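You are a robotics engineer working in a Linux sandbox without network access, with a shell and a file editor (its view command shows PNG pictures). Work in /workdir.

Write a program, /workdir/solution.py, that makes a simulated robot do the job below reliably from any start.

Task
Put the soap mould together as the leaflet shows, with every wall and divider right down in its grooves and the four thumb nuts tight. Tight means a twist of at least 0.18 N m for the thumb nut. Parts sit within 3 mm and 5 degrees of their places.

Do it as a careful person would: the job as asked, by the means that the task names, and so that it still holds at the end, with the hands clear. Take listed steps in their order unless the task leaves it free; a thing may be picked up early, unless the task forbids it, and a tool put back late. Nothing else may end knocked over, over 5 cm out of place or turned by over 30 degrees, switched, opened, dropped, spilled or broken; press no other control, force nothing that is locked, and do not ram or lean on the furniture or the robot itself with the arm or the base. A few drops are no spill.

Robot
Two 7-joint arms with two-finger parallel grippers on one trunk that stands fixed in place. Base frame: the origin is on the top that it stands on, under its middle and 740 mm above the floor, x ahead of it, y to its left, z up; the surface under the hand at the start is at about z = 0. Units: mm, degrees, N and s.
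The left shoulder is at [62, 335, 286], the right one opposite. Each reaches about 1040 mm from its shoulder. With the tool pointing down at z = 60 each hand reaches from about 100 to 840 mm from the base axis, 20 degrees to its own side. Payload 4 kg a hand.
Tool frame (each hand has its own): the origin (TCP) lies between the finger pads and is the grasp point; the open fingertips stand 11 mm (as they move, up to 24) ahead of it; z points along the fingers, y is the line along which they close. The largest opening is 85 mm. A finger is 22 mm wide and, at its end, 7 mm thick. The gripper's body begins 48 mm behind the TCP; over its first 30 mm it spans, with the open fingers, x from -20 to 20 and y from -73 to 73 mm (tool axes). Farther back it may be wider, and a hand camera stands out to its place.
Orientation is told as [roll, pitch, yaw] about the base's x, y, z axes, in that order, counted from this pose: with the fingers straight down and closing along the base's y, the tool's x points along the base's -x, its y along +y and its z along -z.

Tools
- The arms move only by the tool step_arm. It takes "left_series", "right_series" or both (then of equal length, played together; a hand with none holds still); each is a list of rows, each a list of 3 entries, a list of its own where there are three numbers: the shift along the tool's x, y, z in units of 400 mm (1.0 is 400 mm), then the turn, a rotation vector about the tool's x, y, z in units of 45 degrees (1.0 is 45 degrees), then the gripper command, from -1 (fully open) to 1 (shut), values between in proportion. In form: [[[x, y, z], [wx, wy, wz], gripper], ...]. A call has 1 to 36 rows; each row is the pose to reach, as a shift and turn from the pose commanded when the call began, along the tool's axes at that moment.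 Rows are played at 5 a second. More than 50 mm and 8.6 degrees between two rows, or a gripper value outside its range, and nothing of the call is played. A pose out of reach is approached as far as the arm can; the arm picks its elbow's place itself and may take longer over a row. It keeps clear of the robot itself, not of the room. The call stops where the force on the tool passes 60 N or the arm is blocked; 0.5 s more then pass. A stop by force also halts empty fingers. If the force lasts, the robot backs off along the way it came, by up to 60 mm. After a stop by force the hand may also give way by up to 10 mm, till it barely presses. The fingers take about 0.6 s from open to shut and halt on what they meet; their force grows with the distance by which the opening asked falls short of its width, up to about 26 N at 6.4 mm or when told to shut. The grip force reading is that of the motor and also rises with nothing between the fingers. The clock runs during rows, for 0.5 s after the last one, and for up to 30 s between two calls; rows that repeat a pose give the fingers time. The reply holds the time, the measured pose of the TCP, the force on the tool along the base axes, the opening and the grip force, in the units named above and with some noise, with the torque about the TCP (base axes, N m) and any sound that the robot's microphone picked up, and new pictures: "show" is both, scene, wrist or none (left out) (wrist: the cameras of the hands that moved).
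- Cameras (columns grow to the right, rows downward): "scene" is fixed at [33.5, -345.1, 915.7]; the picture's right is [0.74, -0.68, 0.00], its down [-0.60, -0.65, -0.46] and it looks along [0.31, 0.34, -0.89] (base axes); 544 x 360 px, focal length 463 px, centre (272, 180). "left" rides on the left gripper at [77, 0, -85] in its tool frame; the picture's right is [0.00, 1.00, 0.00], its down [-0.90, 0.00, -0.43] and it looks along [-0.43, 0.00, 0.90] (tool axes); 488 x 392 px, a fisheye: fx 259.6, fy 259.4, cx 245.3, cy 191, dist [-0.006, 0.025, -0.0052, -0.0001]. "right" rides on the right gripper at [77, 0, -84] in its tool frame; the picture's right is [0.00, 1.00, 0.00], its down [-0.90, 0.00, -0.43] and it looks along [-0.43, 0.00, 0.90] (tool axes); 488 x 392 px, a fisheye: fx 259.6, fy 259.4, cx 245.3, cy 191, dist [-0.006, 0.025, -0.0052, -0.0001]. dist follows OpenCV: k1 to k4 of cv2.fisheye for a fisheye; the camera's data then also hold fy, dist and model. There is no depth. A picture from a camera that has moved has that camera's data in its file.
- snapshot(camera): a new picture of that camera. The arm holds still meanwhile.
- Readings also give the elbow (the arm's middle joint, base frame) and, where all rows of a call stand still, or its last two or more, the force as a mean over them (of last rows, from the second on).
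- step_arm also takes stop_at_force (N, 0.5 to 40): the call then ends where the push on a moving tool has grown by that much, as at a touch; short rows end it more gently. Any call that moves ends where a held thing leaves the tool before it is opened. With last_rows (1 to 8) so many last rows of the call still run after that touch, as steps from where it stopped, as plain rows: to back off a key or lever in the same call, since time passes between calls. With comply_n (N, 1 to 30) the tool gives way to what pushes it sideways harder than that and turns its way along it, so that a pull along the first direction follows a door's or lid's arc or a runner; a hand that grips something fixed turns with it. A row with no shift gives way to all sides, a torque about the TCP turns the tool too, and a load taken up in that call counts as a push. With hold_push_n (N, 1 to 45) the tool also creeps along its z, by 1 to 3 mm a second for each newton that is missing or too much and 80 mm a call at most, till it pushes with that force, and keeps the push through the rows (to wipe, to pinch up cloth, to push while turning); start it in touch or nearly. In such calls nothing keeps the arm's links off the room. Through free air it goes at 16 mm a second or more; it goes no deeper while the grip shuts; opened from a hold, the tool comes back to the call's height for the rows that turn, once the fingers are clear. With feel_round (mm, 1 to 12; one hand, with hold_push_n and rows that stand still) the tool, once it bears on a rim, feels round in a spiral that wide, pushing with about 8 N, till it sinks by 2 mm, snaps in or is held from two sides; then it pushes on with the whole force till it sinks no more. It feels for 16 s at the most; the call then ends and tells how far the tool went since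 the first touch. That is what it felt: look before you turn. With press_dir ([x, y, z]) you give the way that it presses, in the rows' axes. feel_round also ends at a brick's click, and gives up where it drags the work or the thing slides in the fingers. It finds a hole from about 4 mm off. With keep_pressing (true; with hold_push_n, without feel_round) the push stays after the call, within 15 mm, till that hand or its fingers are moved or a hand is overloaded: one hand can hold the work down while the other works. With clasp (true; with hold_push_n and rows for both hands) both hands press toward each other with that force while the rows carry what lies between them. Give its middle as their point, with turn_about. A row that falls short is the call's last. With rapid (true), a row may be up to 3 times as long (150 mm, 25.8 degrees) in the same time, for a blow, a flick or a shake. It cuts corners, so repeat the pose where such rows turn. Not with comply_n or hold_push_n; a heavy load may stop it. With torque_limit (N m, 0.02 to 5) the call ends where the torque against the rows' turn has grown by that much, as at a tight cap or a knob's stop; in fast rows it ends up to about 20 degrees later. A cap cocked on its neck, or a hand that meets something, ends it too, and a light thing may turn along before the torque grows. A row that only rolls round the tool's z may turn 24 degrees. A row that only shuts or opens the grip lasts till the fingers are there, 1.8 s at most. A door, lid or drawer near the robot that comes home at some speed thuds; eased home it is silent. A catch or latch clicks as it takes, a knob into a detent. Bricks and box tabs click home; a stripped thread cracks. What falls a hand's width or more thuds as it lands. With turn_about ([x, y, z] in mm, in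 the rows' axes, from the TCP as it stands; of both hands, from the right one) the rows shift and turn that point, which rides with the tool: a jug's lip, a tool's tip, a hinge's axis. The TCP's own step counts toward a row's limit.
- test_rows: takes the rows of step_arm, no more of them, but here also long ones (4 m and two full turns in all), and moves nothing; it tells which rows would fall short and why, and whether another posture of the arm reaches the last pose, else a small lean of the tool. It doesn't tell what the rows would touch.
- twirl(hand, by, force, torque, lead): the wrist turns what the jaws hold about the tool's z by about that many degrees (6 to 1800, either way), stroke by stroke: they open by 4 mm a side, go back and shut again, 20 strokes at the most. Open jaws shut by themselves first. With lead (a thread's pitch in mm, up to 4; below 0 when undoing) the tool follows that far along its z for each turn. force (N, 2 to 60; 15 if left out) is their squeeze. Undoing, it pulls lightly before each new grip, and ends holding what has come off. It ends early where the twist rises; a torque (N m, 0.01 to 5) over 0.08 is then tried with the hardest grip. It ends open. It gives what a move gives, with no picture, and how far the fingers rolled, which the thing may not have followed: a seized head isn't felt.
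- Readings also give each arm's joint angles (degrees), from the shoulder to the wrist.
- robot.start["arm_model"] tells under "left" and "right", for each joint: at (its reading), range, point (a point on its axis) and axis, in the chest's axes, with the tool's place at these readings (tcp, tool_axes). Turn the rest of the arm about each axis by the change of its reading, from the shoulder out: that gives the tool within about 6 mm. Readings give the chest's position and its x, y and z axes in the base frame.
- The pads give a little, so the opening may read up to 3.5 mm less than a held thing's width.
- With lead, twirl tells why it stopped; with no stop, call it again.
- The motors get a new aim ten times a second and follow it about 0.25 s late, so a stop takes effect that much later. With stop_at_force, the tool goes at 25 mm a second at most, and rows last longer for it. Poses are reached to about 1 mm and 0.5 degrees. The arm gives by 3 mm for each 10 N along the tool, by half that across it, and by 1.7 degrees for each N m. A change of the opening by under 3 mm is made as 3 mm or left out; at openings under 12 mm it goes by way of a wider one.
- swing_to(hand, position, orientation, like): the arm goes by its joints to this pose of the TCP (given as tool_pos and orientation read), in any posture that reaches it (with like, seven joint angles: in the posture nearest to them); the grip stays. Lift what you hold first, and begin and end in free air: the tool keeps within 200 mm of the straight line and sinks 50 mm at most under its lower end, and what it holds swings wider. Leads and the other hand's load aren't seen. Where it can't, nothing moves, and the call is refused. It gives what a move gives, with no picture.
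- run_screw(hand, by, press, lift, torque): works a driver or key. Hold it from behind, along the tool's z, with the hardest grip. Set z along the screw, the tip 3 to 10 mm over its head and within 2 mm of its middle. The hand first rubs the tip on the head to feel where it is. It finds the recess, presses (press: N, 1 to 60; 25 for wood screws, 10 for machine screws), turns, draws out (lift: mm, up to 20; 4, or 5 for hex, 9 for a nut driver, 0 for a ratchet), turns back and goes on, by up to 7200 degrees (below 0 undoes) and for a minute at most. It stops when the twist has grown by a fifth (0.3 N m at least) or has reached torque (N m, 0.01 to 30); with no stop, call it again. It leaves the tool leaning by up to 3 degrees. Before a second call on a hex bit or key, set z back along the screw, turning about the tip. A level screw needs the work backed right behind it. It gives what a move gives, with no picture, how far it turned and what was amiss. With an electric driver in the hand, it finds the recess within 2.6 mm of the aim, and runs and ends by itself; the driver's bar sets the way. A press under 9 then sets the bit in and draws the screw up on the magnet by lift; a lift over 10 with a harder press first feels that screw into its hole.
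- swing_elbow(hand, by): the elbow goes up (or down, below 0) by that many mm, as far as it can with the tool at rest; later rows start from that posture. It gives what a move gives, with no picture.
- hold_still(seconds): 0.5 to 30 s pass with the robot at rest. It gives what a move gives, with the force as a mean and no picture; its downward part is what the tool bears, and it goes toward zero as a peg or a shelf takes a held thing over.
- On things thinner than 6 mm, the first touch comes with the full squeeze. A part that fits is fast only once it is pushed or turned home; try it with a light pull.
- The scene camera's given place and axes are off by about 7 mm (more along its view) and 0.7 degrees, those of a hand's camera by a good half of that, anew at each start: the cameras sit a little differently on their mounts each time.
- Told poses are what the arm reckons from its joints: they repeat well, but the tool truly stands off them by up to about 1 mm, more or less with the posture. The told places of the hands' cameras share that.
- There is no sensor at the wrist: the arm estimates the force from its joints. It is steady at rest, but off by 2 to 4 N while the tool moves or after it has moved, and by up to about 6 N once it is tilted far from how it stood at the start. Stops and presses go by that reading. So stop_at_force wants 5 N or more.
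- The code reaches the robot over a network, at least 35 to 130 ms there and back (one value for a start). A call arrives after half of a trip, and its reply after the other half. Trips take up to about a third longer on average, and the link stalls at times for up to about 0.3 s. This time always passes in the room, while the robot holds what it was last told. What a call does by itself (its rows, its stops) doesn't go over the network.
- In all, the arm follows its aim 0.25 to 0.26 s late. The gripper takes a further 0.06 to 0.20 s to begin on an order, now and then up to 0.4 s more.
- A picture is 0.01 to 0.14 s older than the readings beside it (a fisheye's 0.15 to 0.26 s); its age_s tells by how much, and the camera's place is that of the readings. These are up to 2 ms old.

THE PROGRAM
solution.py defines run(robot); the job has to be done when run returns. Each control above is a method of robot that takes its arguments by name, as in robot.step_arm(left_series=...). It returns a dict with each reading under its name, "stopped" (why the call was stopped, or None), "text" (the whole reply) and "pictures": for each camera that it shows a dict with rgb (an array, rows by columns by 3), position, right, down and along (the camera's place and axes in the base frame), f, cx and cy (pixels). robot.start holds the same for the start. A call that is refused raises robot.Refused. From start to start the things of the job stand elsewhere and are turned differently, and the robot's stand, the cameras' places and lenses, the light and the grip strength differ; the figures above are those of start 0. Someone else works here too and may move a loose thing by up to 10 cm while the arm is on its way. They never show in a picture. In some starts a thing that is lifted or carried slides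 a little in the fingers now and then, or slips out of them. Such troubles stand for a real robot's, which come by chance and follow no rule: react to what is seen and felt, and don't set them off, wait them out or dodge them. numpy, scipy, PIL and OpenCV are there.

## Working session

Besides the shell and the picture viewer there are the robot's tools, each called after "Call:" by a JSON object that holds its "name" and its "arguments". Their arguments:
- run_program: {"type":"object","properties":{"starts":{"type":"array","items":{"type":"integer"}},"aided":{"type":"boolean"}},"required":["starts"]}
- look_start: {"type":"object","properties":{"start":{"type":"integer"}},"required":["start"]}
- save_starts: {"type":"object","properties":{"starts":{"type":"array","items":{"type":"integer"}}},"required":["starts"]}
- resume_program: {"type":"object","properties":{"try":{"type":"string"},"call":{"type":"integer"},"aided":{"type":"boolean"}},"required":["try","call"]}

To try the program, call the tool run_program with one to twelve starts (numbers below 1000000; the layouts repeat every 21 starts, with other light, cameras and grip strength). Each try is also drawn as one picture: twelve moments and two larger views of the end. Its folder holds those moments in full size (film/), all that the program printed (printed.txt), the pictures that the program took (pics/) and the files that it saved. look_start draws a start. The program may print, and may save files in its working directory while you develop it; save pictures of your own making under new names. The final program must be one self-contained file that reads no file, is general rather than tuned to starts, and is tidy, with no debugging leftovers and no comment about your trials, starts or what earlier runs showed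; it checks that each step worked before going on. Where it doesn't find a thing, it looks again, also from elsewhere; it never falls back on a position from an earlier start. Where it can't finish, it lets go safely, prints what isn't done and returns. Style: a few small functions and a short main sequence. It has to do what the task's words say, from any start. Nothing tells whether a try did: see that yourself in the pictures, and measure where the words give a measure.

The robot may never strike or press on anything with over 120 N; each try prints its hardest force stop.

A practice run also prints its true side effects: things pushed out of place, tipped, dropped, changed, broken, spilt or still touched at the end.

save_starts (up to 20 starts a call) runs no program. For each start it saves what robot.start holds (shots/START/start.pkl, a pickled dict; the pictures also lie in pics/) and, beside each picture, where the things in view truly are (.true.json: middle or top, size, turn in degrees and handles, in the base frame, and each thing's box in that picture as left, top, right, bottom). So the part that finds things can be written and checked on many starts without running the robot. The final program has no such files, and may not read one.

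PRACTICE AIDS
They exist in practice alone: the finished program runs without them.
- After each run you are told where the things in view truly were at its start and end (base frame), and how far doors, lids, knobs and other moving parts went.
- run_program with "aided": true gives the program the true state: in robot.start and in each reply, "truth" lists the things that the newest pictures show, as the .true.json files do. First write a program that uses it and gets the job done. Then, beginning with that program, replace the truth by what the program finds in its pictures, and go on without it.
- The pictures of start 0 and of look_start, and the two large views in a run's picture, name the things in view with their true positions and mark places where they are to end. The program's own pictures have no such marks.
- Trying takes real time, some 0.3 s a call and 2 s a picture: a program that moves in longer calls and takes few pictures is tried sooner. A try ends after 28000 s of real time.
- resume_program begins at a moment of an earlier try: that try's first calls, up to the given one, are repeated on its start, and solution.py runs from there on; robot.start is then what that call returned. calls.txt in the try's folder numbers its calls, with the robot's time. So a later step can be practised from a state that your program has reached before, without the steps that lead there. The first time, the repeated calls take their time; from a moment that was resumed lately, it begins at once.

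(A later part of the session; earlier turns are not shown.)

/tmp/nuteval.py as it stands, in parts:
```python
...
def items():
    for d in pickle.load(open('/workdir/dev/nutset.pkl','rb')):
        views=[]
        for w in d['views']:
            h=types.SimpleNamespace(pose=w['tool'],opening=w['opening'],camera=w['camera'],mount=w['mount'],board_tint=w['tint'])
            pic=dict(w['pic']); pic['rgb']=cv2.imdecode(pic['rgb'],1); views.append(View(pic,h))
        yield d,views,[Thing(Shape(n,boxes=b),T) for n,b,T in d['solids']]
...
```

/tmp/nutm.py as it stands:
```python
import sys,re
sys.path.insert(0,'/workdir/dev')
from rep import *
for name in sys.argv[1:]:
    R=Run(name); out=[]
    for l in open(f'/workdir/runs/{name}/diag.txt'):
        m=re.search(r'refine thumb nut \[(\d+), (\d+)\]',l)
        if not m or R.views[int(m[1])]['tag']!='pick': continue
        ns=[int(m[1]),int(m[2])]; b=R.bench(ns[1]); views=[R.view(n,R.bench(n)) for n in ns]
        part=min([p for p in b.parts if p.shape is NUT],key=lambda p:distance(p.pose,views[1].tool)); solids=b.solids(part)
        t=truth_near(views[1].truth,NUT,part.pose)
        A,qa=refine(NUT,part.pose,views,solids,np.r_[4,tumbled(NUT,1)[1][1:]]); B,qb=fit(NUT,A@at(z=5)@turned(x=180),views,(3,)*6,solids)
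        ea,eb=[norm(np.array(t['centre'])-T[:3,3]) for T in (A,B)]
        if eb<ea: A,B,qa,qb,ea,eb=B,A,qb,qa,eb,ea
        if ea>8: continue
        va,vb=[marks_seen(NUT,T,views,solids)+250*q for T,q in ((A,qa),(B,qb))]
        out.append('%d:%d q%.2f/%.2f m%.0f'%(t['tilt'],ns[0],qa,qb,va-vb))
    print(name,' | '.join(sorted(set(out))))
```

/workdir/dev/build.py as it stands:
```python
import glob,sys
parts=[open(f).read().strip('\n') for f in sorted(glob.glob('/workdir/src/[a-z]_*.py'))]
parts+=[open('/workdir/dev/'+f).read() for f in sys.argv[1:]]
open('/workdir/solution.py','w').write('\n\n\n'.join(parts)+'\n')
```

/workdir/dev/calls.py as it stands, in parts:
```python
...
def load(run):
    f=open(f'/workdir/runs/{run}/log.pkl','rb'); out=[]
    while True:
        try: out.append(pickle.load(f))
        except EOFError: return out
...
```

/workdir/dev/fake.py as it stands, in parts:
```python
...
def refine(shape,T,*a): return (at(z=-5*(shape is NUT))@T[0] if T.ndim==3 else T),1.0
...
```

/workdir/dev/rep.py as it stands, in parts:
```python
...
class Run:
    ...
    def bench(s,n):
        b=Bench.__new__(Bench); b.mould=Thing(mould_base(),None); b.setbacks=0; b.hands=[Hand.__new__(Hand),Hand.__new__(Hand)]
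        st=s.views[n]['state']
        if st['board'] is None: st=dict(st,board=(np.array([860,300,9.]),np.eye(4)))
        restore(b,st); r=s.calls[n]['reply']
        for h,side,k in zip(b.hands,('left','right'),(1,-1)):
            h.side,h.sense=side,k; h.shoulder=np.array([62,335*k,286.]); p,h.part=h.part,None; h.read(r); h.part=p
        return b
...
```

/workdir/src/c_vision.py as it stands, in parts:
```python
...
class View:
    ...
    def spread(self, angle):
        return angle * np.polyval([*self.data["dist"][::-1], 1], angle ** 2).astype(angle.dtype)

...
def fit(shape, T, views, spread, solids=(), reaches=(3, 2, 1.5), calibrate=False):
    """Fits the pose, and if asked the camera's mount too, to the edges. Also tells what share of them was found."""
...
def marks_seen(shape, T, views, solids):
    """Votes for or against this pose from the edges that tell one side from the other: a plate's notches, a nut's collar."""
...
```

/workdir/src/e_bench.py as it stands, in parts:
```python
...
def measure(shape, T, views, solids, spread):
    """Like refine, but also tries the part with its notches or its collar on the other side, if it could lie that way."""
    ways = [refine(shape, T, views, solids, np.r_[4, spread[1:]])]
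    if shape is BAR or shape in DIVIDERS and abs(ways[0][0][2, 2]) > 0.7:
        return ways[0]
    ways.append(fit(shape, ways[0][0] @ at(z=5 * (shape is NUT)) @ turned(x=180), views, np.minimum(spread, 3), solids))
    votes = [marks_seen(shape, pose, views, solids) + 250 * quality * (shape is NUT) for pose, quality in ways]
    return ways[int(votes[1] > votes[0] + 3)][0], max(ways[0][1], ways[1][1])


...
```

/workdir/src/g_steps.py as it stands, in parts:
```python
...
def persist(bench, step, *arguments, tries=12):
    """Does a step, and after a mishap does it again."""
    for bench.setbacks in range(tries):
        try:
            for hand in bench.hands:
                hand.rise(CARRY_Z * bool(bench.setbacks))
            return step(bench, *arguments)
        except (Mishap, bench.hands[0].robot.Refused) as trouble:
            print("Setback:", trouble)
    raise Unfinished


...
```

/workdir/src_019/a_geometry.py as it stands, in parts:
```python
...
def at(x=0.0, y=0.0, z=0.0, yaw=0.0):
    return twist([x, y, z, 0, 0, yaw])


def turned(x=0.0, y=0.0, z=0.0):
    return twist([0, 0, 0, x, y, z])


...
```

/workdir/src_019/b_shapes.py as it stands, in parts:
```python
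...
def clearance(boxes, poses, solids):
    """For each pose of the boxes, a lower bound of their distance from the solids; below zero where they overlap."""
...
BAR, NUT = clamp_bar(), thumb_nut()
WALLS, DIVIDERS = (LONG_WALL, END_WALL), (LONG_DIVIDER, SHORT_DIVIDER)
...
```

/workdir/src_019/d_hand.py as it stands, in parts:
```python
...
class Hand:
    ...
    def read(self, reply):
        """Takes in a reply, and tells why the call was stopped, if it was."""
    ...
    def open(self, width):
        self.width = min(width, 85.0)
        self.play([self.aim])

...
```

```bash
cd /workdir && python3 - <<'EOF'
def sub(f,a,b):
    s=open(f).read(); assert s.count(a)==1,(f,a,s.count(a)); open(f,'w').write(s.replace(a,b))
sub('src/e_bench.py','''    ways = [refine(shape, T, views, solids, np.r_[4, spread[1:]])]
    if shape is BAR or shape in DIVIDERS and abs(ways[0][0][2, 2]) > 0.7:
        return ways[0]
    ways.append(fit(shape, ways[0][0] @ at(z=5 * (shape is NUT)) @ turned(x=180), views, np.minimum(spread, 3), solids))
    votes = [marks_seen(shape, pose, views, solids) + 250 * quality * (shape is NUT) for pose, quality in ways]
    return ways[int(votes[1] > votes[0] + 3)][0], max(ways[0][1], ways[1][1])''','''    T, quality = refine(shape, T, views, solids, np.r_[4, spread[1:]])
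    if shape is BAR or shape in DIVIDERS and abs(T[2, 2]) > 0.7:
        return T, quality
    other, other_quality = fit(shape, T @ at(z=5 * (shape is NUT)) @ turned(x=180), views, np.minimum(spread, 3), solids)
    lead = marks_seen(shape, other, views, solids) - marks_seen(shape, T, views, solids)
    if shape is NUT:  # from above, a nut that is upside down looks much like one that has sunk into the board
        lead += 250 * (other_quality - quality) + 8 * np.diff(clearance(shape.boxes, np.array([T, other]), solids).clip(-4, 0))[0]
    return other if lead > 3 else T, max(quality, other_quality)''')
EOF
sed -i 's/250\*q for T,q/250*q+8*clearance(NUT.boxes,T[None],solids).clip(-4,0)[0] for T,q/' /tmp/nutm.py; python3 /tmp/nutm.py 020_start114 020_start1 020_start7 016_start3 017_start4 019_start114 019_start110 019_start113 | cut -c1-900; python3 dev/fake.py 0 2>&1 | tail -5
```

```text
020_start114 0:115 q0.98/0.70 m108 | 0:182 q0.94/0.67 m104 | 0:199 q0.89/0.64 m100 | 0:228 q0.91/0.65 m99 | 0:257 q0.88/0.66 m82 | 0:45 q0.88/0.64 m97 | 141:75 q0.73/0.73 m40 | 141:80 q0.82/0.85 m24 | 180:142 q0.84/0.90 m44 | 180:147 q0.74/0.86 m30 | 90:165 q0.81/0.69 m90 | 90:98 q0.89/0.81 m35
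020_start1 0:101 q0.98/0.73 m85 | 0:195 q0.96/0.68 m104 | 0:270 q0.94/0.74 m66 | 0:275 q0.90/0.67 m84 | 0:321 q0.95/0.69 m91 | 0:45 q0.96/0.72 m85 | 0:96 q0.92/0.70 m76 | 180:129 q0.82/0.88 m63 | 180:134 q0.62/0.63 m41 | 180:134 q0.63/0.64 m46 | 180:148 q0.78/0.90 m32 | 180:153 q0.70/0.74 m34 | 180:224 q0.89/0.88 m90 | 180:229 q0.94/0.86 m125 | 90:172 q0.84/0.68 m60 | 90:177 q0.78/0.67 m63 | 90:247 q0.85/0.66 m59 | 90:252 q0.83/0.66 m48 | 90:304 q0.87/0.70 m76 | 90:73 q0.85/0.74 m54 | 90:78 q0.86/0.75 m81
020_start7 0:147 q0.91/0.74 m61 | 0:152 q0.93/0.68 m98 | 0:181 q0.88/0.64 m85 | 0:251 q0.97/0.70 m106 | 0:45 q0.92/0.66 m101 | 0:74 q0.92/0.67 m90 | 180:101 q0.88/0.88 m67 | 180:106 q0.94/0.87 m131 | 180:210 q0.82/0.85 m55 | 180:215 q0.85/0.88 m77 | 90:124 q0.80/0.62 m67 | 90:129 q0.86/0.69 m43 | 90:233 q0.81/0.72 m35
016_start3 0:331 q0.60/0.45 m60 | 0:331 q0.61/0.44 m67 | 0:346 q0.86/0.61 m101 | 0:459 q0.71/0.54 m57 | 0:514 q0.85/0.61 m94 | 0:514 q0.88/0.60 m105 | 0:514 q0.88/0.62 m100 | 0:519 q0.96/0.67 m107 | 0:524 q0.68/0.47 m81 | 0:529 q0.99/0.69 m99 | 41:444 q0.90/0.71 m51 | 41:452 q0.92/0.75 m28 | 41:467 q0.92/0.74 m38 | 45:390 q0.93/0.74 m53 | 45:395 q0.93/0.76 m27
017_start4 0:311 q0.90/0.62 m87 | 0:316 q0.89/0.66 m77 | 0:360 q0.92/0.67 m95 | 0:404 q0.92/0.66 m81 | 0:409 q0.87/0.64 m74 | 41:454 q0.92/0.76 m24 | 41:459 q0.92/0.74 m21
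019_start114 0:315 q0.90/0.64 m95 | 0:359 q0.91/0.69 m93 | 0:364 q0.85/0.61 m87 | 180:471 q0.89/0.91 m54 | 180:476 q0.83/0.89 m53 | 49:409 q0.93/0.76 m14 | 90:453 q0.90/0.71 m106
019_start110 0:499 q0.89/0.64 m92 | 0:543 q0.89/0.64 m91 | 0:674 q0.85/0.59 m104 | 0:699 q0.95/0.66 m94 | 0:704 q0.92/0.65 m105 | 42:587 q0.96/0.67 m101 | 42:592 q0.94/0.66 m97 | 42:597 q0.92/0.62 m107 | 42:602 q0.97/0.66 m112 | 42:607 q0.95/0.68 m87 | 42:613 q0.94/0.65 m106 | 42:618 q0.95/0.64 m111 | 42:623 q0.92/0.64 m106 | 42:628 q0.95/0.65 m107
019_start113 0:323 q0.90/0.67 m79 | 0:367 q0.91/0.66 m92 | 0:411 q0.90/0.65 m95 | 0:455 q0.97/0.71 m96 | 0:480 q0.94/0.72 m61 | 0:485 q0.93/0.69 m73
    let go right [ 501.   37.   91. -119.    0.] roll -6 tilt 0
  grasp left thumb nut [251.  47.  17. 121.   0.] grip [ 0.   0.  17.7  0.   0.   0. ] roll -3 tilt 0 t 595
    let go left [497. 245.  91. 166.   0.] roll -3 tilt 0
The mould is together and its nuts are tight.
t 1006.0999999999973 {'choose_pick': 9.0, 'choose_pick#': 32, 'choose_seat': 0.1, 'choose_seat#': 16, 'choose_spot': 2.9, 'choose_spot#': 2, 'tighten': 0.1, 'tighten#': 4}
```

```bash
cd /workdir && ls shots | tr '\n' ' '; ls shots/0 shots/0/pics; ls *.md notes* 2>/dev/null; python3 - <<'EOF'
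import json,glob,cv2,numpy as np
ims=[]
for s in range(21):
    fs=glob.glob(f'shots/{s}/pics/*scene*.png')
    if not fs: continue
    f=fs[0]; t=json.load(open(f.replace('.png','.true.json')))
    t=t if isinstance(t,list) else t.get('things',t)
    l=[x for x in t if 'leaflet' in x['name']]
    if not l: continue
    b=[v for k,v in l[0].items() if 'box' in k][0]
    im=cv2.imread(f); x0,y0,x1,y1=[int(v) for v in b]
    c=cv2.resize(im[max(y0,0):y1,max(x0,0):x1],(240,240),interpolation=cv2.INTER_CUBIC); cv2.putText(c,str(s),(3,15),0,.5,(0,0,255),2); ims.append(c)
while len(ims)%7: ims.append(ims[0]*0)
cv2.imwrite('v/t.png',np.vstack([np.hstack(ims[i:i+7]) for i in range(0,len(ims),7)]))
EOF
```

```text
0 1 10 11 12 13 14 15 16 17 18 19 2 20 3 4 5 6 7 8 9 shots/0:
pics
start.pkl

shots/0/pics:
000_left.json
000_left.png
000_left.true.json
000_right.json
000_right.png
000_right.true.json
000_scene.json
000_scene.png
000_scene.true.json
```

View /workdir/v/t.png

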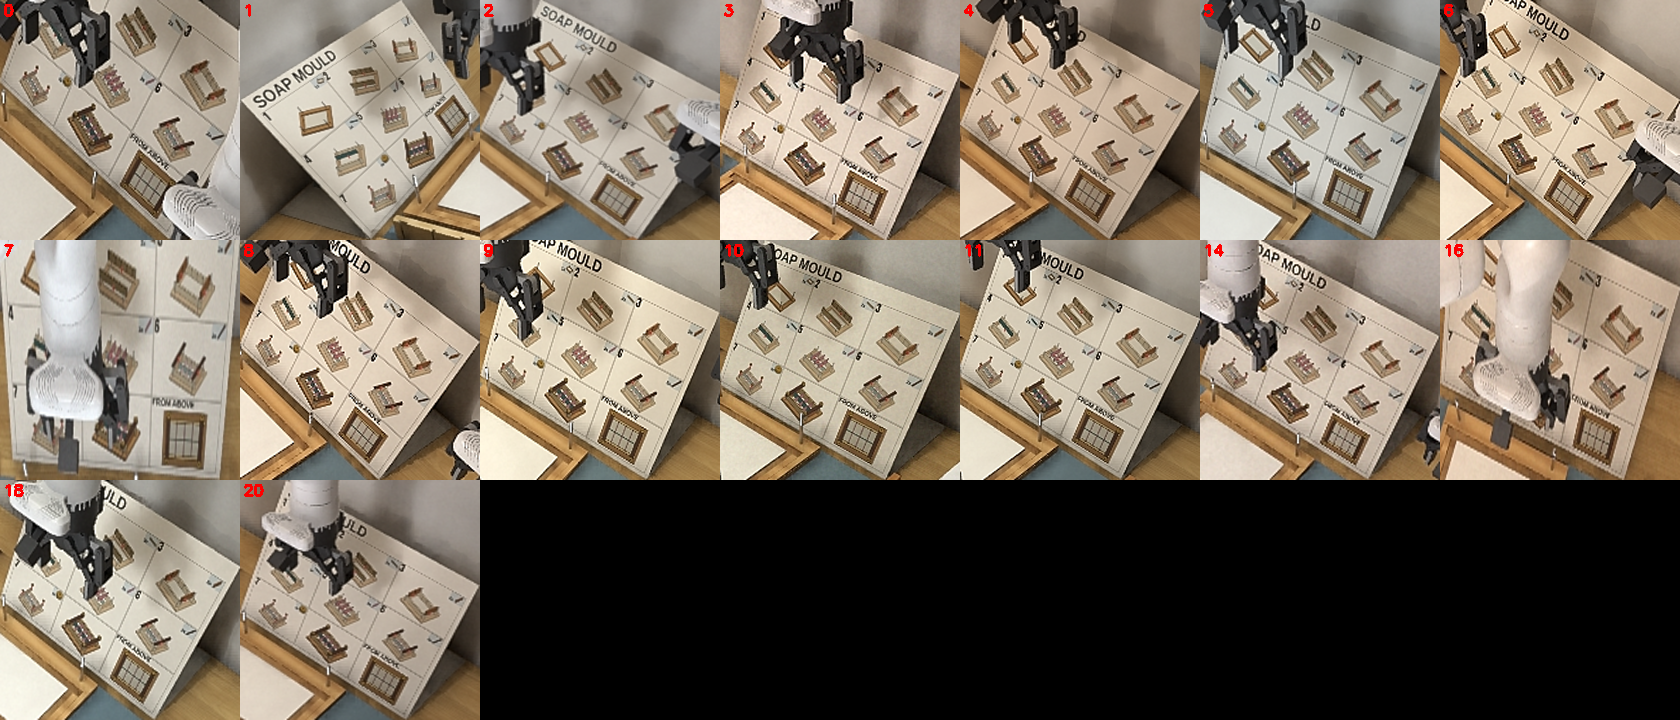

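```bash
cd /workdir && python3 dev/build.py && python3 - <<'EOF'
import ast,re,collections
src=open('solution.py').read(); tree=ast.parse(src)
names=collections.Counter(n.id for n in ast.walk(tree) if isinstance(n,ast.Name) and isinstance(n.ctx,ast.Load))
attrs=collections.Counter(n.attr for n in ast.walk(tree) if isinstance(n,ast.Attribute) and isinstance(n.ctx,ast.Load))
for n in ast.walk(tree):
    if isinstance(n,(ast.FunctionDef,ast.ClassDef)) and not names[n.name] and not attrs[n.name] and not n.name.startswith('__'): print('unused def',n.name)
    if isinstance(n,ast.Name) and isinstance(n.ctx,ast.Store) and not names[n.id] and n.id!='_': print('unused name',n.id,n.lineno)
    if isinstance(n,ast.Attribute) and isinstance(n.ctx,ast.Store) and not attrs[n.attr]: print('unused attr',n.attr)
    if isinstance(n,ast.FunctionDef):
        used={m.id for m in ast.walk(n) if isinstance(m,ast.Name) and isinstance(m.ctx,ast.Load)}
        for a in n.args.args:
            if a.arg not in used: print('unused arg',n.name,a.arg)
        for m in ast.walk(n):
            if isinstance(m,ast.Name) and isinstance(m.ctx,ast.Store) and m.id not in used and m.id!='_': print('unused local',n.name,m.id)
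L=sorted((n.end_lineno-n.lineno+1,n.name) for n in ast.walk(tree) if isinstance(n,ast.FunctionDef)); print(L[-8:],len(L))
print(max(map(len,src.split('\n'))), sum(len(l)>140 for l in src.split('\n')))
EOF
```

```text
unused def run
[(16, 'pick'), (17, 'misfit'), (18, 'fit'), (19, 'choose_meeting'), (19, 'hand_over'), (22, 'put'), (26, 'search'), (30, 'likeness')] 139
179 15
```

```bash
cd /workdir && python3 - <<'EOF'
def sub(f,a,b):
    s=open(f).read(); assert s.count(a)==1,(f,a,s.count(a)); open(f,'w').write(s.replace(a,b))
sub('src/g_steps.py','''        except (Mishap, bench.hands[0].robot.Refused) as trouble:''','''        except (Mishap, ValueError, bench.hands[0].robot.Refused) as trouble:  # ValueError: pictures with nothing to go by''')
EOF
python3 dev/build.py log.py && python3 -c "import ast;ast.parse(open('solution.py').read())" && cp -r src src_021
```

```text
(no output)
```

Call:
{"name": "run_program", "arguments": {"starts": [141,142,143,145,126,135,129,130,144,146], "aided": true}}

```text
start 141: the program ran to its end; ended at 1669 s after 560 calls; force stops 0; side effects: none; picture: runs/021_start141/film.png
truly, at the start (base frame, mm): mould base middle [410.0, 140.0, 53.0], turned -90.0 degrees; long wall middle [380.0, 370.0, 34.0], turned 0.0 degrees; end wall middle [302.0, -150.0, 34.0], turned 180.0 degrees; clamp bar middle [360.0, -258.0, 25.0], turned -90.0 degrees; long wall middle [380.0, 316.0, 34.0], turned 0.0 degrees; end wall middle [458.0, -150.0, 34.0], turned 0.0 degrees; clamp bar middle [360.0, -312.0, 25.0], turned -90.0 degrees; long divider middle [380.0, 425.0, 30.0], turned 0.0 degrees; short divider middle [306.0, -205.0, 30.0], turned 0.0 degrees; short divider middle [454.0, -205.0, 30.0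], turned 0.0 degrees; short divider middle [350.0, 480.0, 30.0], turned 0.0 degrees; thumb nut middle [255.0, 245.0, 17.0], turned -90.0 degrees; thumb nut middle [255.0, 180.0, 17.0], turned -90.0 degrees; thumb nut middle [266.0, 113.0, 17.0], turned -70.0 degrees; thumb nut middle [255.0, 50.0, 17.0], turned -90.0 degrees; mould leaflet middle [645.0, 95.0, 133.0], turned -90.0 degrees
truly, at the end (base frame, mm): mould base middle [410.0, 140.0, 53.0], turned -90.0 degrees; long wall middle [482.0, 140.0, 46.0], turned 90.0 degrees; end wall middle [411.0, 245.0, 46.0], turned 180.0 degrees; clamp bar middle [410.0, 37.0, 77.0], turned -90.0 degrees; long wall middle [339.0, 141.0, 46.0], turned -90.0 degrees; end wall middle [410.0, 36.0, 46.0], turned 0.0 degrees; clamp bar middle [411.0, 245.0, 77.0], turned -90.0 degrees; long divider middle [410.0, 140.0, 48.0], turned -90.0 degrees; short divider middle [410.0, 141.0, 48.0], turned 0.0 degrees; short divider middle [410.0, 91.0, 48.0], turned 0.0 degrees; short divider middle [410.0, 191.0, 48.0], turned -1.0 degrees; thumb nut middle [504.0, 36.0, 91.0], turned -116.0 degrees; thumb nut middle [317.0, 245.0, 91.0], turned -22.0 degrees; thumb nut middle [505.0, 244.0, 91.0], turned -157.0 degrees; thumb nut middle [316.0, 37.0, 91.0], turned 153.0 degrees; blue t-shirt middle [161.0, 672.0, 37.0], its own corners (two of the hem, then the upper outer ends) [[143.0, 630.0, 8.0], [148.0, 696.0, 7.0], [143.0, 763.0, 7.0], [204.0, 617.0, 7.0]], the middle of its top edge [171.0, 711.0, 42.0], 20% lying open
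The mould is together and its nuts are tight.

start 142: the program ran to its end; ended at 1714 s after 610 calls; force stops 0; side effects: none; picture: runs/021_start142/film.png
truly, at the start (base frame, mm): mould base middle [410.0, 140.0, 53.0], turned -90.0 degrees; long wall middle [380.0, 370.0, 34.0], turned 0.0 degrees; end wall middle [302.0, -150.0, 34.0], turned 180.0 degrees; clamp bar middle [360.0, -258.0, 25.0], turned -90.0 degrees; long wall middle [380.0, 316.0, 34.0], turned 0.0 degrees; end wall middle [458.0, -150.0, 34.0], turned 0.0 degrees; clamp bar middle [360.0, -312.0, 25.0], turned -90.0 degrees; long divider middle [380.0, 425.0, 30.0], turned 0.0 degrees; short divider middle [306.0, -205.0, 30.0], turned 0.0 degrees; short divider middle [454.0, -205.0, 30.0], turned 0.0 degrees; short divider middle [350.0, 480.0, 30.0], turned 0.0 degrees; thumb nut middle [255.0, 245.0, 17.0], turned -90.0 degrees; thumb nut middle [255.0, 180.0, 17.0], turned -90.0 degrees; thumb nut middle [248.0, 99.0, 17.0], turned 56.0 degrees; thumb nut middle [255.0, 50.0, 17.0], turned -90.0 degrees; mould board middle [380.0, 95.0, 11.0], turned -90.0 degrees
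truly, at the end (base frame, mm): mould base middle [409.0, 140.0, 53.0], turned -91.0 degrees; long wall middle [480.0, 140.0, 46.0], turned 90.0 degrees; end wall middle [410.0, 245.0, 46.0], turned 180.0 degrees; clamp bar middle [410.0, 245.0, 77.0], turned -90.0 degrees; long wall middle [338.0, 142.0, 46.0], turned -91.0 degrees; end wall middle [408.0, 37.0, 46.0], turned 0.0 degrees; clamp bar middle [409.0, 37.0, 77.0], turned -91.0 degrees; long divider middle [409.0, 141.0, 48.0], turned -91.0 degrees; short divider middle [408.0, 91.0, 48.0], turned -1.0 degrees; short divider middle [409.0, 141.0, 48.0], turned -1.0 degrees; short divider middle [409.0, 191.0, 48.0], turned 0.0 degrees; thumb nut middle [315.0, 37.0, 91.0], turned -82.0 degrees; thumb nut middle [316.0, 245.0, 91.0], turned 15.0 degrees; thumb nut middle [504.0, 244.0, 91.0], turned -48.0 degrees; thumb nut middle [503.0, 36.0, 91.0], turned 98.0 degrees; blue t-shirt middle [161.0, 672.0, 37.0], its own corners (two of the hem, then the upper outer ends) [[143.0, 630.0, 8.0], [148.0, 696.0, 7.0], [143.0, 763.0, 7.0], [204.0, 617.0, 7.0]], the middle of its top edge [171.0, 711.0, 42.0], 20% lying open
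Setback: a long wall does not stay upright
The mould is together and its nuts are tight.

start 143: the program ran to its end; ended at 1646 s after 567 calls; force stops 0; side effects: none; picture: runs/021_start143/film.png
truly, at the start (base frame, mm): mould base middle [410.0, 140.0, 53.0], turned -90.0 degrees; long wall middle [380.0, 370.0, 34.0], turned 0.0 degrees; end wall middle [302.0, -150.0, 34.0], turned 180.0 degrees; clamp bar middle [360.0, -258.0, 25.0], turned -90.0 degrees; long wall middle [380.0, 316.0, 34.0], turned 0.0 degrees; end wall middle [458.0, -150.0, 34.0], turned 0.0 degrees; clamp bar middle [360.0, -312.0, 25.0], turned -90.0 degrees; long divider middle [380.0, 425.0, 30.0], turned 0.0 degrees; short divider middle [306.0, -205.0, 30.0], turned 0.0 degrees; short divider middle [454.0, -205.0, 30.0], turned 0.0 degrees; short divider middle [350.0, 480.0, 30.0], turned 0.0 degrees; thumb nut middle [270.0, 264.0, 17.0], turned -81.0 degrees; thumb nut middle [240.0, 183.0, 17.0], turned 137.0 degrees; thumb nut middle [255.0, 115.0, 17.0], turned -90.0 degrees; thumb nut middle [259.0, 73.0, 17.0], turned -3.0 degrees; mould leaflet middle [645.0, 95.0, 133.0], turned -90.0 degrees
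truly, at the end (base frame, mm): mould base middle [410.0, 140.0, 53.0], turned -90.0 degrees; long wall middle [481.0, 140.0, 46.0], turned 90.0 degrees; end wall middle [411.0, 244.0, 46.0], turned -180.0 degrees; clamp bar middle [411.0, 245.0, 77.0], turned -90.0 degrees; long wall middle [339.0, 140.0, 46.0], turned -90.0 degrees; end wall middle [411.0, 36.0, 46.0], turned 0.0 degrees; clamp bar middle [410.0, 37.0, 77.0], turned -90.0 degrees; long divider middle [410.0, 140.0, 48.0], turned -90.0 degrees; short divider middle [410.0, 90.0, 48.0], turned 0.0 degrees; short divider middle [410.0, 140.0, 48.0], turned 0.0 degrees; short divider middle [410.0, 190.0, 48.0], turned 0.0 degrees; thumb nut middle [504.0, 244.0, 91.0], turned 156.0 degrees; thumb nut middle [316.0, 244.0, 91.0], turned 144.0 degrees; thumb nut middle [504.0, 36.0, 91.0], turned -124.0 degrees; thumb nut middle [316.0, 36.0, 91.0], turned -48.0 degrees; blue t-shirt middle [161.0, 672.0, 37.0], its own corners (two of the hem, then the upper outer ends) [[143.0, 630.0, 8.0], [148.0, 696.0, 7.0], [143.0, 763.0, 7.0], [204.0, 617.0, 7.0]], the middle of its top edge [171.0, 711.0, 42.0], 20% lying open
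The mould is together and its nuts are tight.

start 145: the program ran to its end; ended at 1796 s after 670 calls; force stops 0; side effects: none; picture: runs/021_start145/film.png
truly, at the start (base frame, mm): mould base middle [404.0, 146.0, 53.0], turned -90.0 degrees; long wall middle [373.0, 376.0, 34.0], turned 0.0 degrees; end wall middle [298.0, -145.0, 34.0], turned -180.0 degrees; clamp bar middle [357.0, -252.0, 25.0], turned -90.0 degrees; long wall middle [373.0, 322.0, 34.0], turned 0.0 degrees; end wall middle [454.0, -144.0, 34.0], turned 0.0 degrees; clamp bar middle [357.0, -306.0, 25.0], turned -90.0 degrees; long divider middle [373.0, 431.0, 30.0], turned 0.0 degrees; short divider middle [302.0, -200.0, 30.0], turned 0.0 degrees; short divider middle [450.0, -199.0, 30.0], turned 0.0 degrees; short divider middle [342.0, 485.0, 30.0], turned 0.0 degrees; thumb nut middle [249.0, 250.0, 17.0], turned -90.0 degrees; thumb nut middle [249.0, 185.0, 17.0], turned -90.0 degrees; thumb nut middle [253.0, 138.0, 17.0], turned -158.0 degrees; thumb nut middle [250.0, 55.0, 17.0], turned -90.0 degrees; mould leaflet middle [645.0, 95.0, 133.0], turned -90.0 degrees
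truly, at the end (base frame, mm): mould base middle [405.0, 146.0, 53.0], turned -90.0 degrees; long wall middle [476.0, 146.0, 46.0], turned 90.0 degrees; end wall middle [405.0, 250.0, 46.0], turned -180.0 degrees; clamp bar middle [405.0, 250.0, 77.0], turned -90.0 degrees; long wall middle [334.0, 146.0, 46.0], turned -90.0 degrees; end wall middle [405.0, 42.0, 46.0], turned 0.0 degrees; clamp bar middle [405.0, 43.0, 77.0], turned -90.0 degrees; long divider middle [405.0, 146.0, 48.0], turned -90.0 degrees; short divider middle [405.0, 146.0, 48.0], turned -180.0 degrees; short divider middle [405.0, 96.0, 48.0], turned 0.0 degrees; short divider middle [405.0, 196.0, 48.0], turned 0.0 degrees; thumb nut middle [499.0, 42.0, 91.0], turned -177.0 degrees; thumb nut middle [310.0, 250.0, 91.0], turned -83.0 degrees; thumb nut middle [498.0, 250.0, 91.0], turned -173.0 degrees; thumb nut middle [311.0, 42.0, 91.0], turned -83.0 degrees; ironing tray middle [150.0, 680.0, 25.0], turned -90.0 degrees
Setback: the short divider is not where it was
Setback: the short divider slipped out of the fingers
Setback: the short divider slipped out of the fingers
Setback: no hand can get at the thumb nut
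The mould is together and its nuts are tight.

start 126: the program ran to its end; ended at 1715 s after 602 calls; force stops 0; side effects: none; picture: runs/021_start126/film.png
truly, at the start (base frame, mm): mould base middle [405.0, 139.0, 53.0], turned -89.0 degrees; long wall middle [372.0, 369.0, 34.0], turned 1.0 degrees; end wall middle [301.0, -152.0, 34.0], turned -179.0 degrees; clamp bar middle [360.0, -259.0, 25.0], turned -89.0 degrees; long wall middle [373.0, 315.0, 34.0], turned 1.0 degrees; end wall middle [457.0, -150.0, 34.0], turned 1.0 degrees; clamp bar middle [361.0, -313.0, 25.0], turned -89.0 degrees; long divider middle [371.0, 424.0, 30.0], turned 1.0 degrees; short divider middle [306.0, -207.0, 30.0], turned 1.0 degrees; short divider middle [454.0, -205.0, 30.0], turned 1.0 degrees; short divider middle [340.0, 478.0, 30.0], turned 1.0 degrees; thumb nut middle [208.0, 270.0, 13.0], turned 98.0 degrees; thumb nut middle [249.0, 177.0, 17.0], turned -89.0 degrees; thumb nut middle [255.0, 129.0, 17.0], turned 116.0 degrees; thumb nut middle [251.0, 47.0, 17.0], turned -89.0 degrees; mould board middle [376.0, 94.0, 11.0], turned -89.0 degrees
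truly, at the end (base frame, mm): mould base middle [404.0, 140.0, 53.0], turned -89.0 degrees; long wall middle [475.0, 141.0, 46.0], turned 90.0 degrees; end wall middle [403.0, 244.0, 46.0], turned -179.0 degrees; clamp bar middle [403.0, 245.0, 77.0], turned -89.0 degrees; long wall middle [333.0, 139.0, 46.0], turned -90.0 degrees; end wall middle [406.0, 36.0, 46.0], turned 1.0 degrees; clamp bar middle [405.0, 36.0, 77.0], turned -89.0 degrees; long divider middle [404.0, 140.0, 48.0], turned -89.0 degrees; short divider middle [404.0, 90.0, 48.0], turned 1.0 degrees; short divider middle [405.0, 140.0, 48.0], turned 1.0 degrees; short divider middle [404.0, 190.0, 48.0], turned 1.0 degrees; thumb nut middle [497.0, 245.0, 91.0], turned -83.0 degrees; thumb nut middle [309.0, 243.0, 91.0], turned -79.0 degrees; thumb nut middle [499.0, 37.0, 91.0], turned 85.0 degrees; thumb nut middle [311.0, 35.0, 91.0], turned 146.0 degrees; blue t-shirt middle [161.0, 672.0, 37.0], its own corners (two of the hem, then the upper outer ends) [[143.0, 630.0, 8.0], [148.0, 696.0, 7.0], [143.0, 763.0, 7.0], [204.0, 617.0, 7.0]], the middle of its top edge [171.0, 711.0, 42.0], 20% lying open
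The mould is together and its nuts are tight.

start 135: the program ran to its end; ended at 1711 s after 604 calls; force stops 0; side effects: none; picture: runs/021_start135/film.png
truly, at the start (base frame, mm): mould base middle [408.0, 134.0, 53.0], turned -91.0 degrees; long wall middle [381.0, 365.0, 34.0], turned -1.0 degrees; end wall middle [297.0, -154.0, 34.0], turned 179.0 degrees; clamp bar middle [353.0, -263.0, 25.0], turned -91.0 degrees; long wall middle [381.0, 311.0, 34.0], turned -1.0 degrees; end wall middle [453.0, -156.0, 34.0], turned -1.0 degrees; clamp bar middle [352.0, -317.0, 25.0], turned -91.0 degrees; long divider middle [382.0, 420.0, 30.0], turned -1.0 degrees; short divider middle [300.0, -209.0, 30.0], turned -1.0 degrees; short divider middle [448.0, -211.0, 30.0], turned -1.0 degrees; short divider middle [353.0, 475.0, 30.0], turned -1.0 degrees; thumb nut middle [222.0, 254.0, 12.0], turned 145.0 degrees; thumb nut middle [234.0, 161.0, 17.0], turned 52.0 degrees; thumb nut middle [213.0, 91.0, 13.0], turned -85.0 degrees; thumb nut middle [252.0, 46.0, 17.0], turned -91.0 degrees; mould board middle [378.0, 90.0, 11.0], turned -91.0 degrees
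truly, at the end (base frame, mm): mould base middle [408.0, 135.0, 53.0], turned -91.0 degrees; long wall middle [480.0, 134.0, 46.0], turned 89.0 degrees; end wall middle [410.0, 239.0, 46.0], turned 179.0 degrees; clamp bar middle [408.0, 32.0, 77.0], turned -91.0 degrees; long wall middle [337.0, 136.0, 46.0], turned -91.0 degrees; end wall middle [407.0, 31.0, 46.0], turned -1.0 degrees; clamp bar middle [410.0, 239.0, 77.0], turned -91.0 degrees; long divider middle [408.0, 135.0, 48.0], turned -91.0 degrees; short divider middle [408.0, 136.0, 48.0], turned -1.0 degrees; short divider middle [407.0, 85.0, 48.0], turned -1.0 degrees; short divider middle [409.0, 185.0, 48.0], turned -1.0 degrees; thumb nut middle [501.0, 30.0, 91.0], turned 37.0 degrees; thumb nut middle [316.0, 240.0, 91.0], turned 32.0 degrees; thumb nut middle [504.0, 238.0, 91.0], turned 134.0 degrees; thumb nut middle [313.0, 32.0, 91.0], turned -98.0 degrees; blue t-shirt middle [161.0, 672.0, 37.0], its own corners (two of the hem, then the upper outer ends) [[143.0, 630.0, 8.0], [148.0, 696.0, 7.0], [143.0, 763.0, 7.0], [204.0, 617.0, 7.0]], the middle of its top edge [171.0, 711.0, 42.0], 20% lying open
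The mould is together and its nuts are tight.

start 129: the program ran to its end; ended at 1712 s after 616 calls; force stops 0; side effects: none; picture: runs/021_start129/film.png
truly, at the start (base frame, mm): mould base middle [310.0, 140.0, 53.0], turned -90.0 degrees; long wall middle [280.0, 370.0, 34.0], turned 0.0 degrees; end wall middle [202.0, -150.0, 34.0], turned 180.0 degrees; clamp bar middle [260.0, -258.0, 25.0], turned -90.0 degrees; long wall middle [280.0, 316.0, 34.0], turned 0.0 degrees; end wall middle [358.0, -150.0, 34.0], turned 0.0 degrees; clamp bar middle [260.0, -312.0, 25.0], turned -90.0 degrees; long divider middle [280.0, 425.0, 30.0], turned 0.0 degrees; short divider middle [206.0, -205.0, 30.0], turned 0.0 degrees; short divider middle [354.0, -205.0, 30.0], turned 0.0 degrees; short divider middle [250.0, 480.0, 30.0], turned 0.0 degrees; thumb nut middle [121.0, 259.0, 12.0], turned 93.0 degrees; thumb nut middle [142.0, 208.0, 17.0], turned -108.0 degrees; thumb nut middle [121.0, 117.0, 12.0], turned 85.0 degrees; thumb nut middle [132.0, 57.0, 17.0], turned 22.0 degrees; mould leaflet middle [548.0, 163.0, 133.0], turned -90.0 degrees
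truly, at the end (base frame, mm): mould base middle [311.0, 141.0, 53.0], turned -91.0 degrees; long wall middle [240.0, 142.0, 46.0], turned -91.0 degrees; end wall middle [312.0, 246.0, 46.0], turned 179.0 degrees; clamp bar middle [312.0, 245.0, 77.0], turned -91.0 degrees; long wall middle [383.0, 141.0, 46.0], turned 89.0 degrees; end wall middle [310.0, 37.0, 46.0], turned 0.0 degrees; clamp bar middle [311.0, 38.0, 77.0], turned -90.0 degrees; long divider middle [312.0, 142.0, 48.0], turned -91.0 degrees; short divider middle [311.0, 91.0, 48.0], turned -1.0 degrees; short divider middle [312.0, 141.0, 48.0], turned -1.0 degrees; short divider middle [312.0, 192.0, 48.0], turned -1.0 degrees; thumb nut middle [406.0, 245.0, 91.0], turned 136.0 degrees; thumb nut middle [216.0, 38.0, 91.0], turned -147.0 degrees; thumb nut middle [218.0, 246.0, 91.0], turned 2.0 degrees; thumb nut middle [404.0, 37.0, 91.0], turned -59.0 degrees; mould leaflet middle [548.0, 163.0, 133.0], turned -90.0 degrees
Setback: the fingers did not get round the thumb nut
The mould is together and its nuts are tight.

start 130: the program ran to its end; ended at 2070 s after 661 calls; force stops 0; side effects: none; picture: runs/021_start130/film.png
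truly, at the start (base frame, mm): mould base middle [310.0, 140.0, 53.0], turned -90.0 degrees; long wall middle [264.0, 379.0, 34.0], turned 6.0 degrees; end wall middle [202.0, -150.0, 34.0], turned 180.0 degrees; clamp bar middle [260.0, -258.0, 25.0], turned -90.0 degrees; long wall middle [280.0, 316.0, 34.0], turned 0.0 degrees; end wall middle [358.0, -150.0, 34.0], turned 0.0 degrees; clamp bar middle [260.0, -312.0, 25.0], turned -90.0 degrees; long divider middle [280.0, 425.0, 30.0], turned 0.0 degrees; short divider middle [206.0, -205.0, 30.0], turned 0.0 degrees; short divider middle [354.0, -205.0, 30.0], turned 0.0 degrees; short divider middle [250.0, 480.0, 30.0], turned 0.0 degrees; thumb nut middle [155.0, 245.0, 17.0], turned -90.0 degrees; thumb nut middle [122.0, 184.0, 12.0], turned 131.0 degrees; thumb nut middle [170.0, 118.0, 17.0], turned -102.0 degrees; thumb nut middle [131.0, 58.0, 17.0], turned 27.0 degrees; mould leaflet middle [545.0, 95.0, 133.0], turned -90.0 degrees
truly, at the end (base frame, mm): mould base middle [318.0, 188.0, 53.0], turned -99.0 degrees; long wall middle [388.0, 177.0, 46.0], turned 81.0 degrees; end wall middle [333.0, 291.0, 46.0], turned 171.0 degrees; clamp bar middle [333.0, 290.0, 77.0], turned -99.0 degrees; long wall middle [247.0, 199.0, 46.0], turned -99.0 degrees; end wall middle [301.0, 85.0, 46.0], turned -9.0 degrees; clamp bar middle [301.0, 86.0, 77.0], turned -99.0 degrees; long divider middle [317.0, 188.0, 48.0], turned -99.0 degrees; short divider middle [317.0, 188.0, 48.0], turned 171.0 degrees; short divider middle [309.0, 139.0, 48.0], turned -9.0 degrees; short divider middle [324.0, 237.0, 48.0], turned -9.0 degrees; thumb nut middle [209.0, 100.0, 91.0], turned -93.0 degrees; thumb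 nut middle [241.0, 306.0, 91.0], turned -23.0 degrees; thumb nut middle [427.0, 277.0, 91.0], turned -97.0 degrees; thumb nut middle [394.0, 71.0, 91.0], turned -47.0 degrees; mould leaflet middle [545.0, 95.0, 133.0], turned -90.0 degrees
Setback: the thumb nut has not gone down its thread
The mould is together and its nuts are tight.

start 144: the program ran to its end; ended at 1658 s after 570 calls; force stops 0; side effects: none; picture: runs/021_start144/film.png
truly, at the start (base frame, mm): mould base middle [310.0, 140.0, 53.0], turned -90.0 degrees; long wall middle [280.0, 370.0, 34.0], turned 0.0 degrees; end wall middle [202.0, -150.0, 34.0], turned 180.0 degrees; clamp bar middle [260.0, -258.0, 25.0], turned -90.0 degrees; long wall middle [280.0, 316.0, 34.0], turned 0.0 degrees; end wall middle [358.0, -150.0, 34.0], turned 0.0 degrees; clamp bar middle [260.0, -312.0, 25.0], turned -90.0 degrees; long divider middle [280.0, 425.0, 30.0], turned 0.0 degrees; short divider middle [206.0, -205.0, 30.0], turned 0.0 degrees; short divider middle [354.0, -205.0, 30.0], turned 0.0 degrees; short divider middle [250.0, 480.0, 30.0], turned 0.0 degrees; thumb nut middle [121.0, 232.0, 12.0], turned 50.0 degrees; thumb nut middle [155.0, 180.0, 17.0], turned -90.0 degrees; thumb nut middle [121.0, 120.0, 10.0], turned 23.0 degrees; thumb nut middle [155.0, 50.0, 17.0], turned -90.0 degrees; mould leaflet middle [545.0, 95.0, 133.0], turned -90.0 degrees
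truly, at the end (base frame, mm): mould base middle [310.0, 141.0, 53.0], turned -90.0 degrees; long wall middle [239.0, 141.0, 46.0], turned -90.0 degrees; end wall middle [311.0, 245.0, 46.0], turned 180.0 degrees; clamp bar middle [311.0, 245.0, 77.0], turned -90.0 degrees; long wall middle [381.0, 141.0, 46.0], turned 90.0 degrees; end wall middle [310.0, 37.0, 46.0], turned 0.0 degrees; clamp bar middle [309.0, 37.0, 77.0], turned -90.0 degrees; long divider middle [310.0, 141.0, 48.0], turned -90.0 degrees; short divider middle [310.0, 141.0, 48.0], turned 0.0 degrees; short divider middle [310.0, 91.0, 48.0], turned 0.0 degrees; short divider middle [310.0, 191.0, 48.0], turned 0.0 degrees; thumb nut middle [216.0, 245.0, 91.0], turned 21.0 degrees; thumb nut middle [404.0, 244.0, 91.0], turned 111.0 degrees; thumb nut middle [215.0, 37.0, 91.0], turned 11.0 degrees; thumb nut middle [403.0, 36.0, 91.0], turned 177.0 degrees; mould leaflet middle [545.0, 95.0, 133.0], turned -90.0 degrees
Setback: the long divider is not where it was
The mould is together and its nuts are tight.

start 146: the program ran to its end; ended at 1406 s after 656 calls; force stops 0; side effects: none; picture: runs/021_start146/film.png
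truly, at the start (base frame, mm): mould base middle [310.0, 140.0, 53.0], turned -90.0 degrees; long wall middle [280.0, 370.0, 34.0], turned 0.0 degrees; end wall middle [202.0, -150.0, 34.0], turned 180.0 degrees; clamp bar middle [260.0, -258.0, 25.0], turned -90.0 degrees; long wall middle [280.0, 316.0, 34.0], turned 0.0 degrees; end wall middle [358.0, -150.0, 34.0], turned 0.0 degrees; clamp bar middle [260.0, -312.0, 25.0], turned -90.0 degrees; long divider middle [280.0, 425.0, 30.0], turned 0.0 degrees; short divider middle [206.0, -205.0, 30.0], turned 0.0 degrees; short divider middle [354.0, -205.0, 30.0], turned 0.0 degrees; short divider middle [250.0, 480.0, 30.0], turned 0.0 degrees; thumb nut middle [155.0, 245.0, 17.0], turned -90.0 degrees; thumb nut middle [134.0, 170.0, 17.0], turned 33.0 degrees; thumb nut middle [121.0, 105.0, 11.0], turned -159.0 degrees; thumb nut middle [155.0, 50.0, 17.0], turned -90.0 degrees; mould leaflet middle [545.0, 95.0, 133.0], turned -90.0 degrees
truly, at the end (base frame, mm): mould base middle [379.0, 306.0, 110.0], turned -64.0 degrees; long wall middle [433.0, 332.0, 147.0], turned 116.0 degrees; end wall middle [337.0, 402.0, 104.0], turned -155.0 degrees; clamp bar middle [320.0, 393.0, 128.0], turned -64.0 degrees; long wall middle [331.0, 283.0, 61.0], turned -64.0 degrees; end wall middle [427.0, 214.0, 104.0], turned 26.0 degrees; clamp bar middle [410.0, 206.0, 128.0], turned -64.0 degrees; long divider middle [381.0, 307.0, 105.0], turned -64.0 degrees; short divider middle [381.0, 307.0, 105.0], turned -154.0 degrees; short divider middle [403.0, 262.0, 105.0], turned 26.0 degrees; short divider middle [359.0, 352.0, 105.0], turned 26.0 degrees; thumb nut middle [471.0, 235.0, 197.0], turned -153.0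 degrees; thumb nut middle [243.0, 356.0, 88.0], turned -90.0 degrees; thumb nut middle [335.0, 170.0, 84.0], turned -81.0 degrees; thumb nut middle [453.0, 391.0, 8.0], turned -145.0 degrees; mould leaflet middle [561.0, 98.0, 138.0], turned -90.0 degrees
Setback: the thumb nut is not in its place
Setback: the left arm met something
Setback: the thumb nut slipped out of the fingers
Setback: the thumb nut is not where it was
Setback: the thumb nut is not in its place
Setback: no thumb nut is in sight
Setback: the thumb nut slipped out of the fingers
Setback: the left hand did not get where it should
Setback: the left hand did not get where it should
Setback: the left hand did not get where it should
Setback: the left hand did not get where it should
Setback: the left hand did not get where it should
Not done. Still to fit: 2 x thumb nut - nuts still to tighten: 4
Setback: the thumb nut slipped out of the fingers
```

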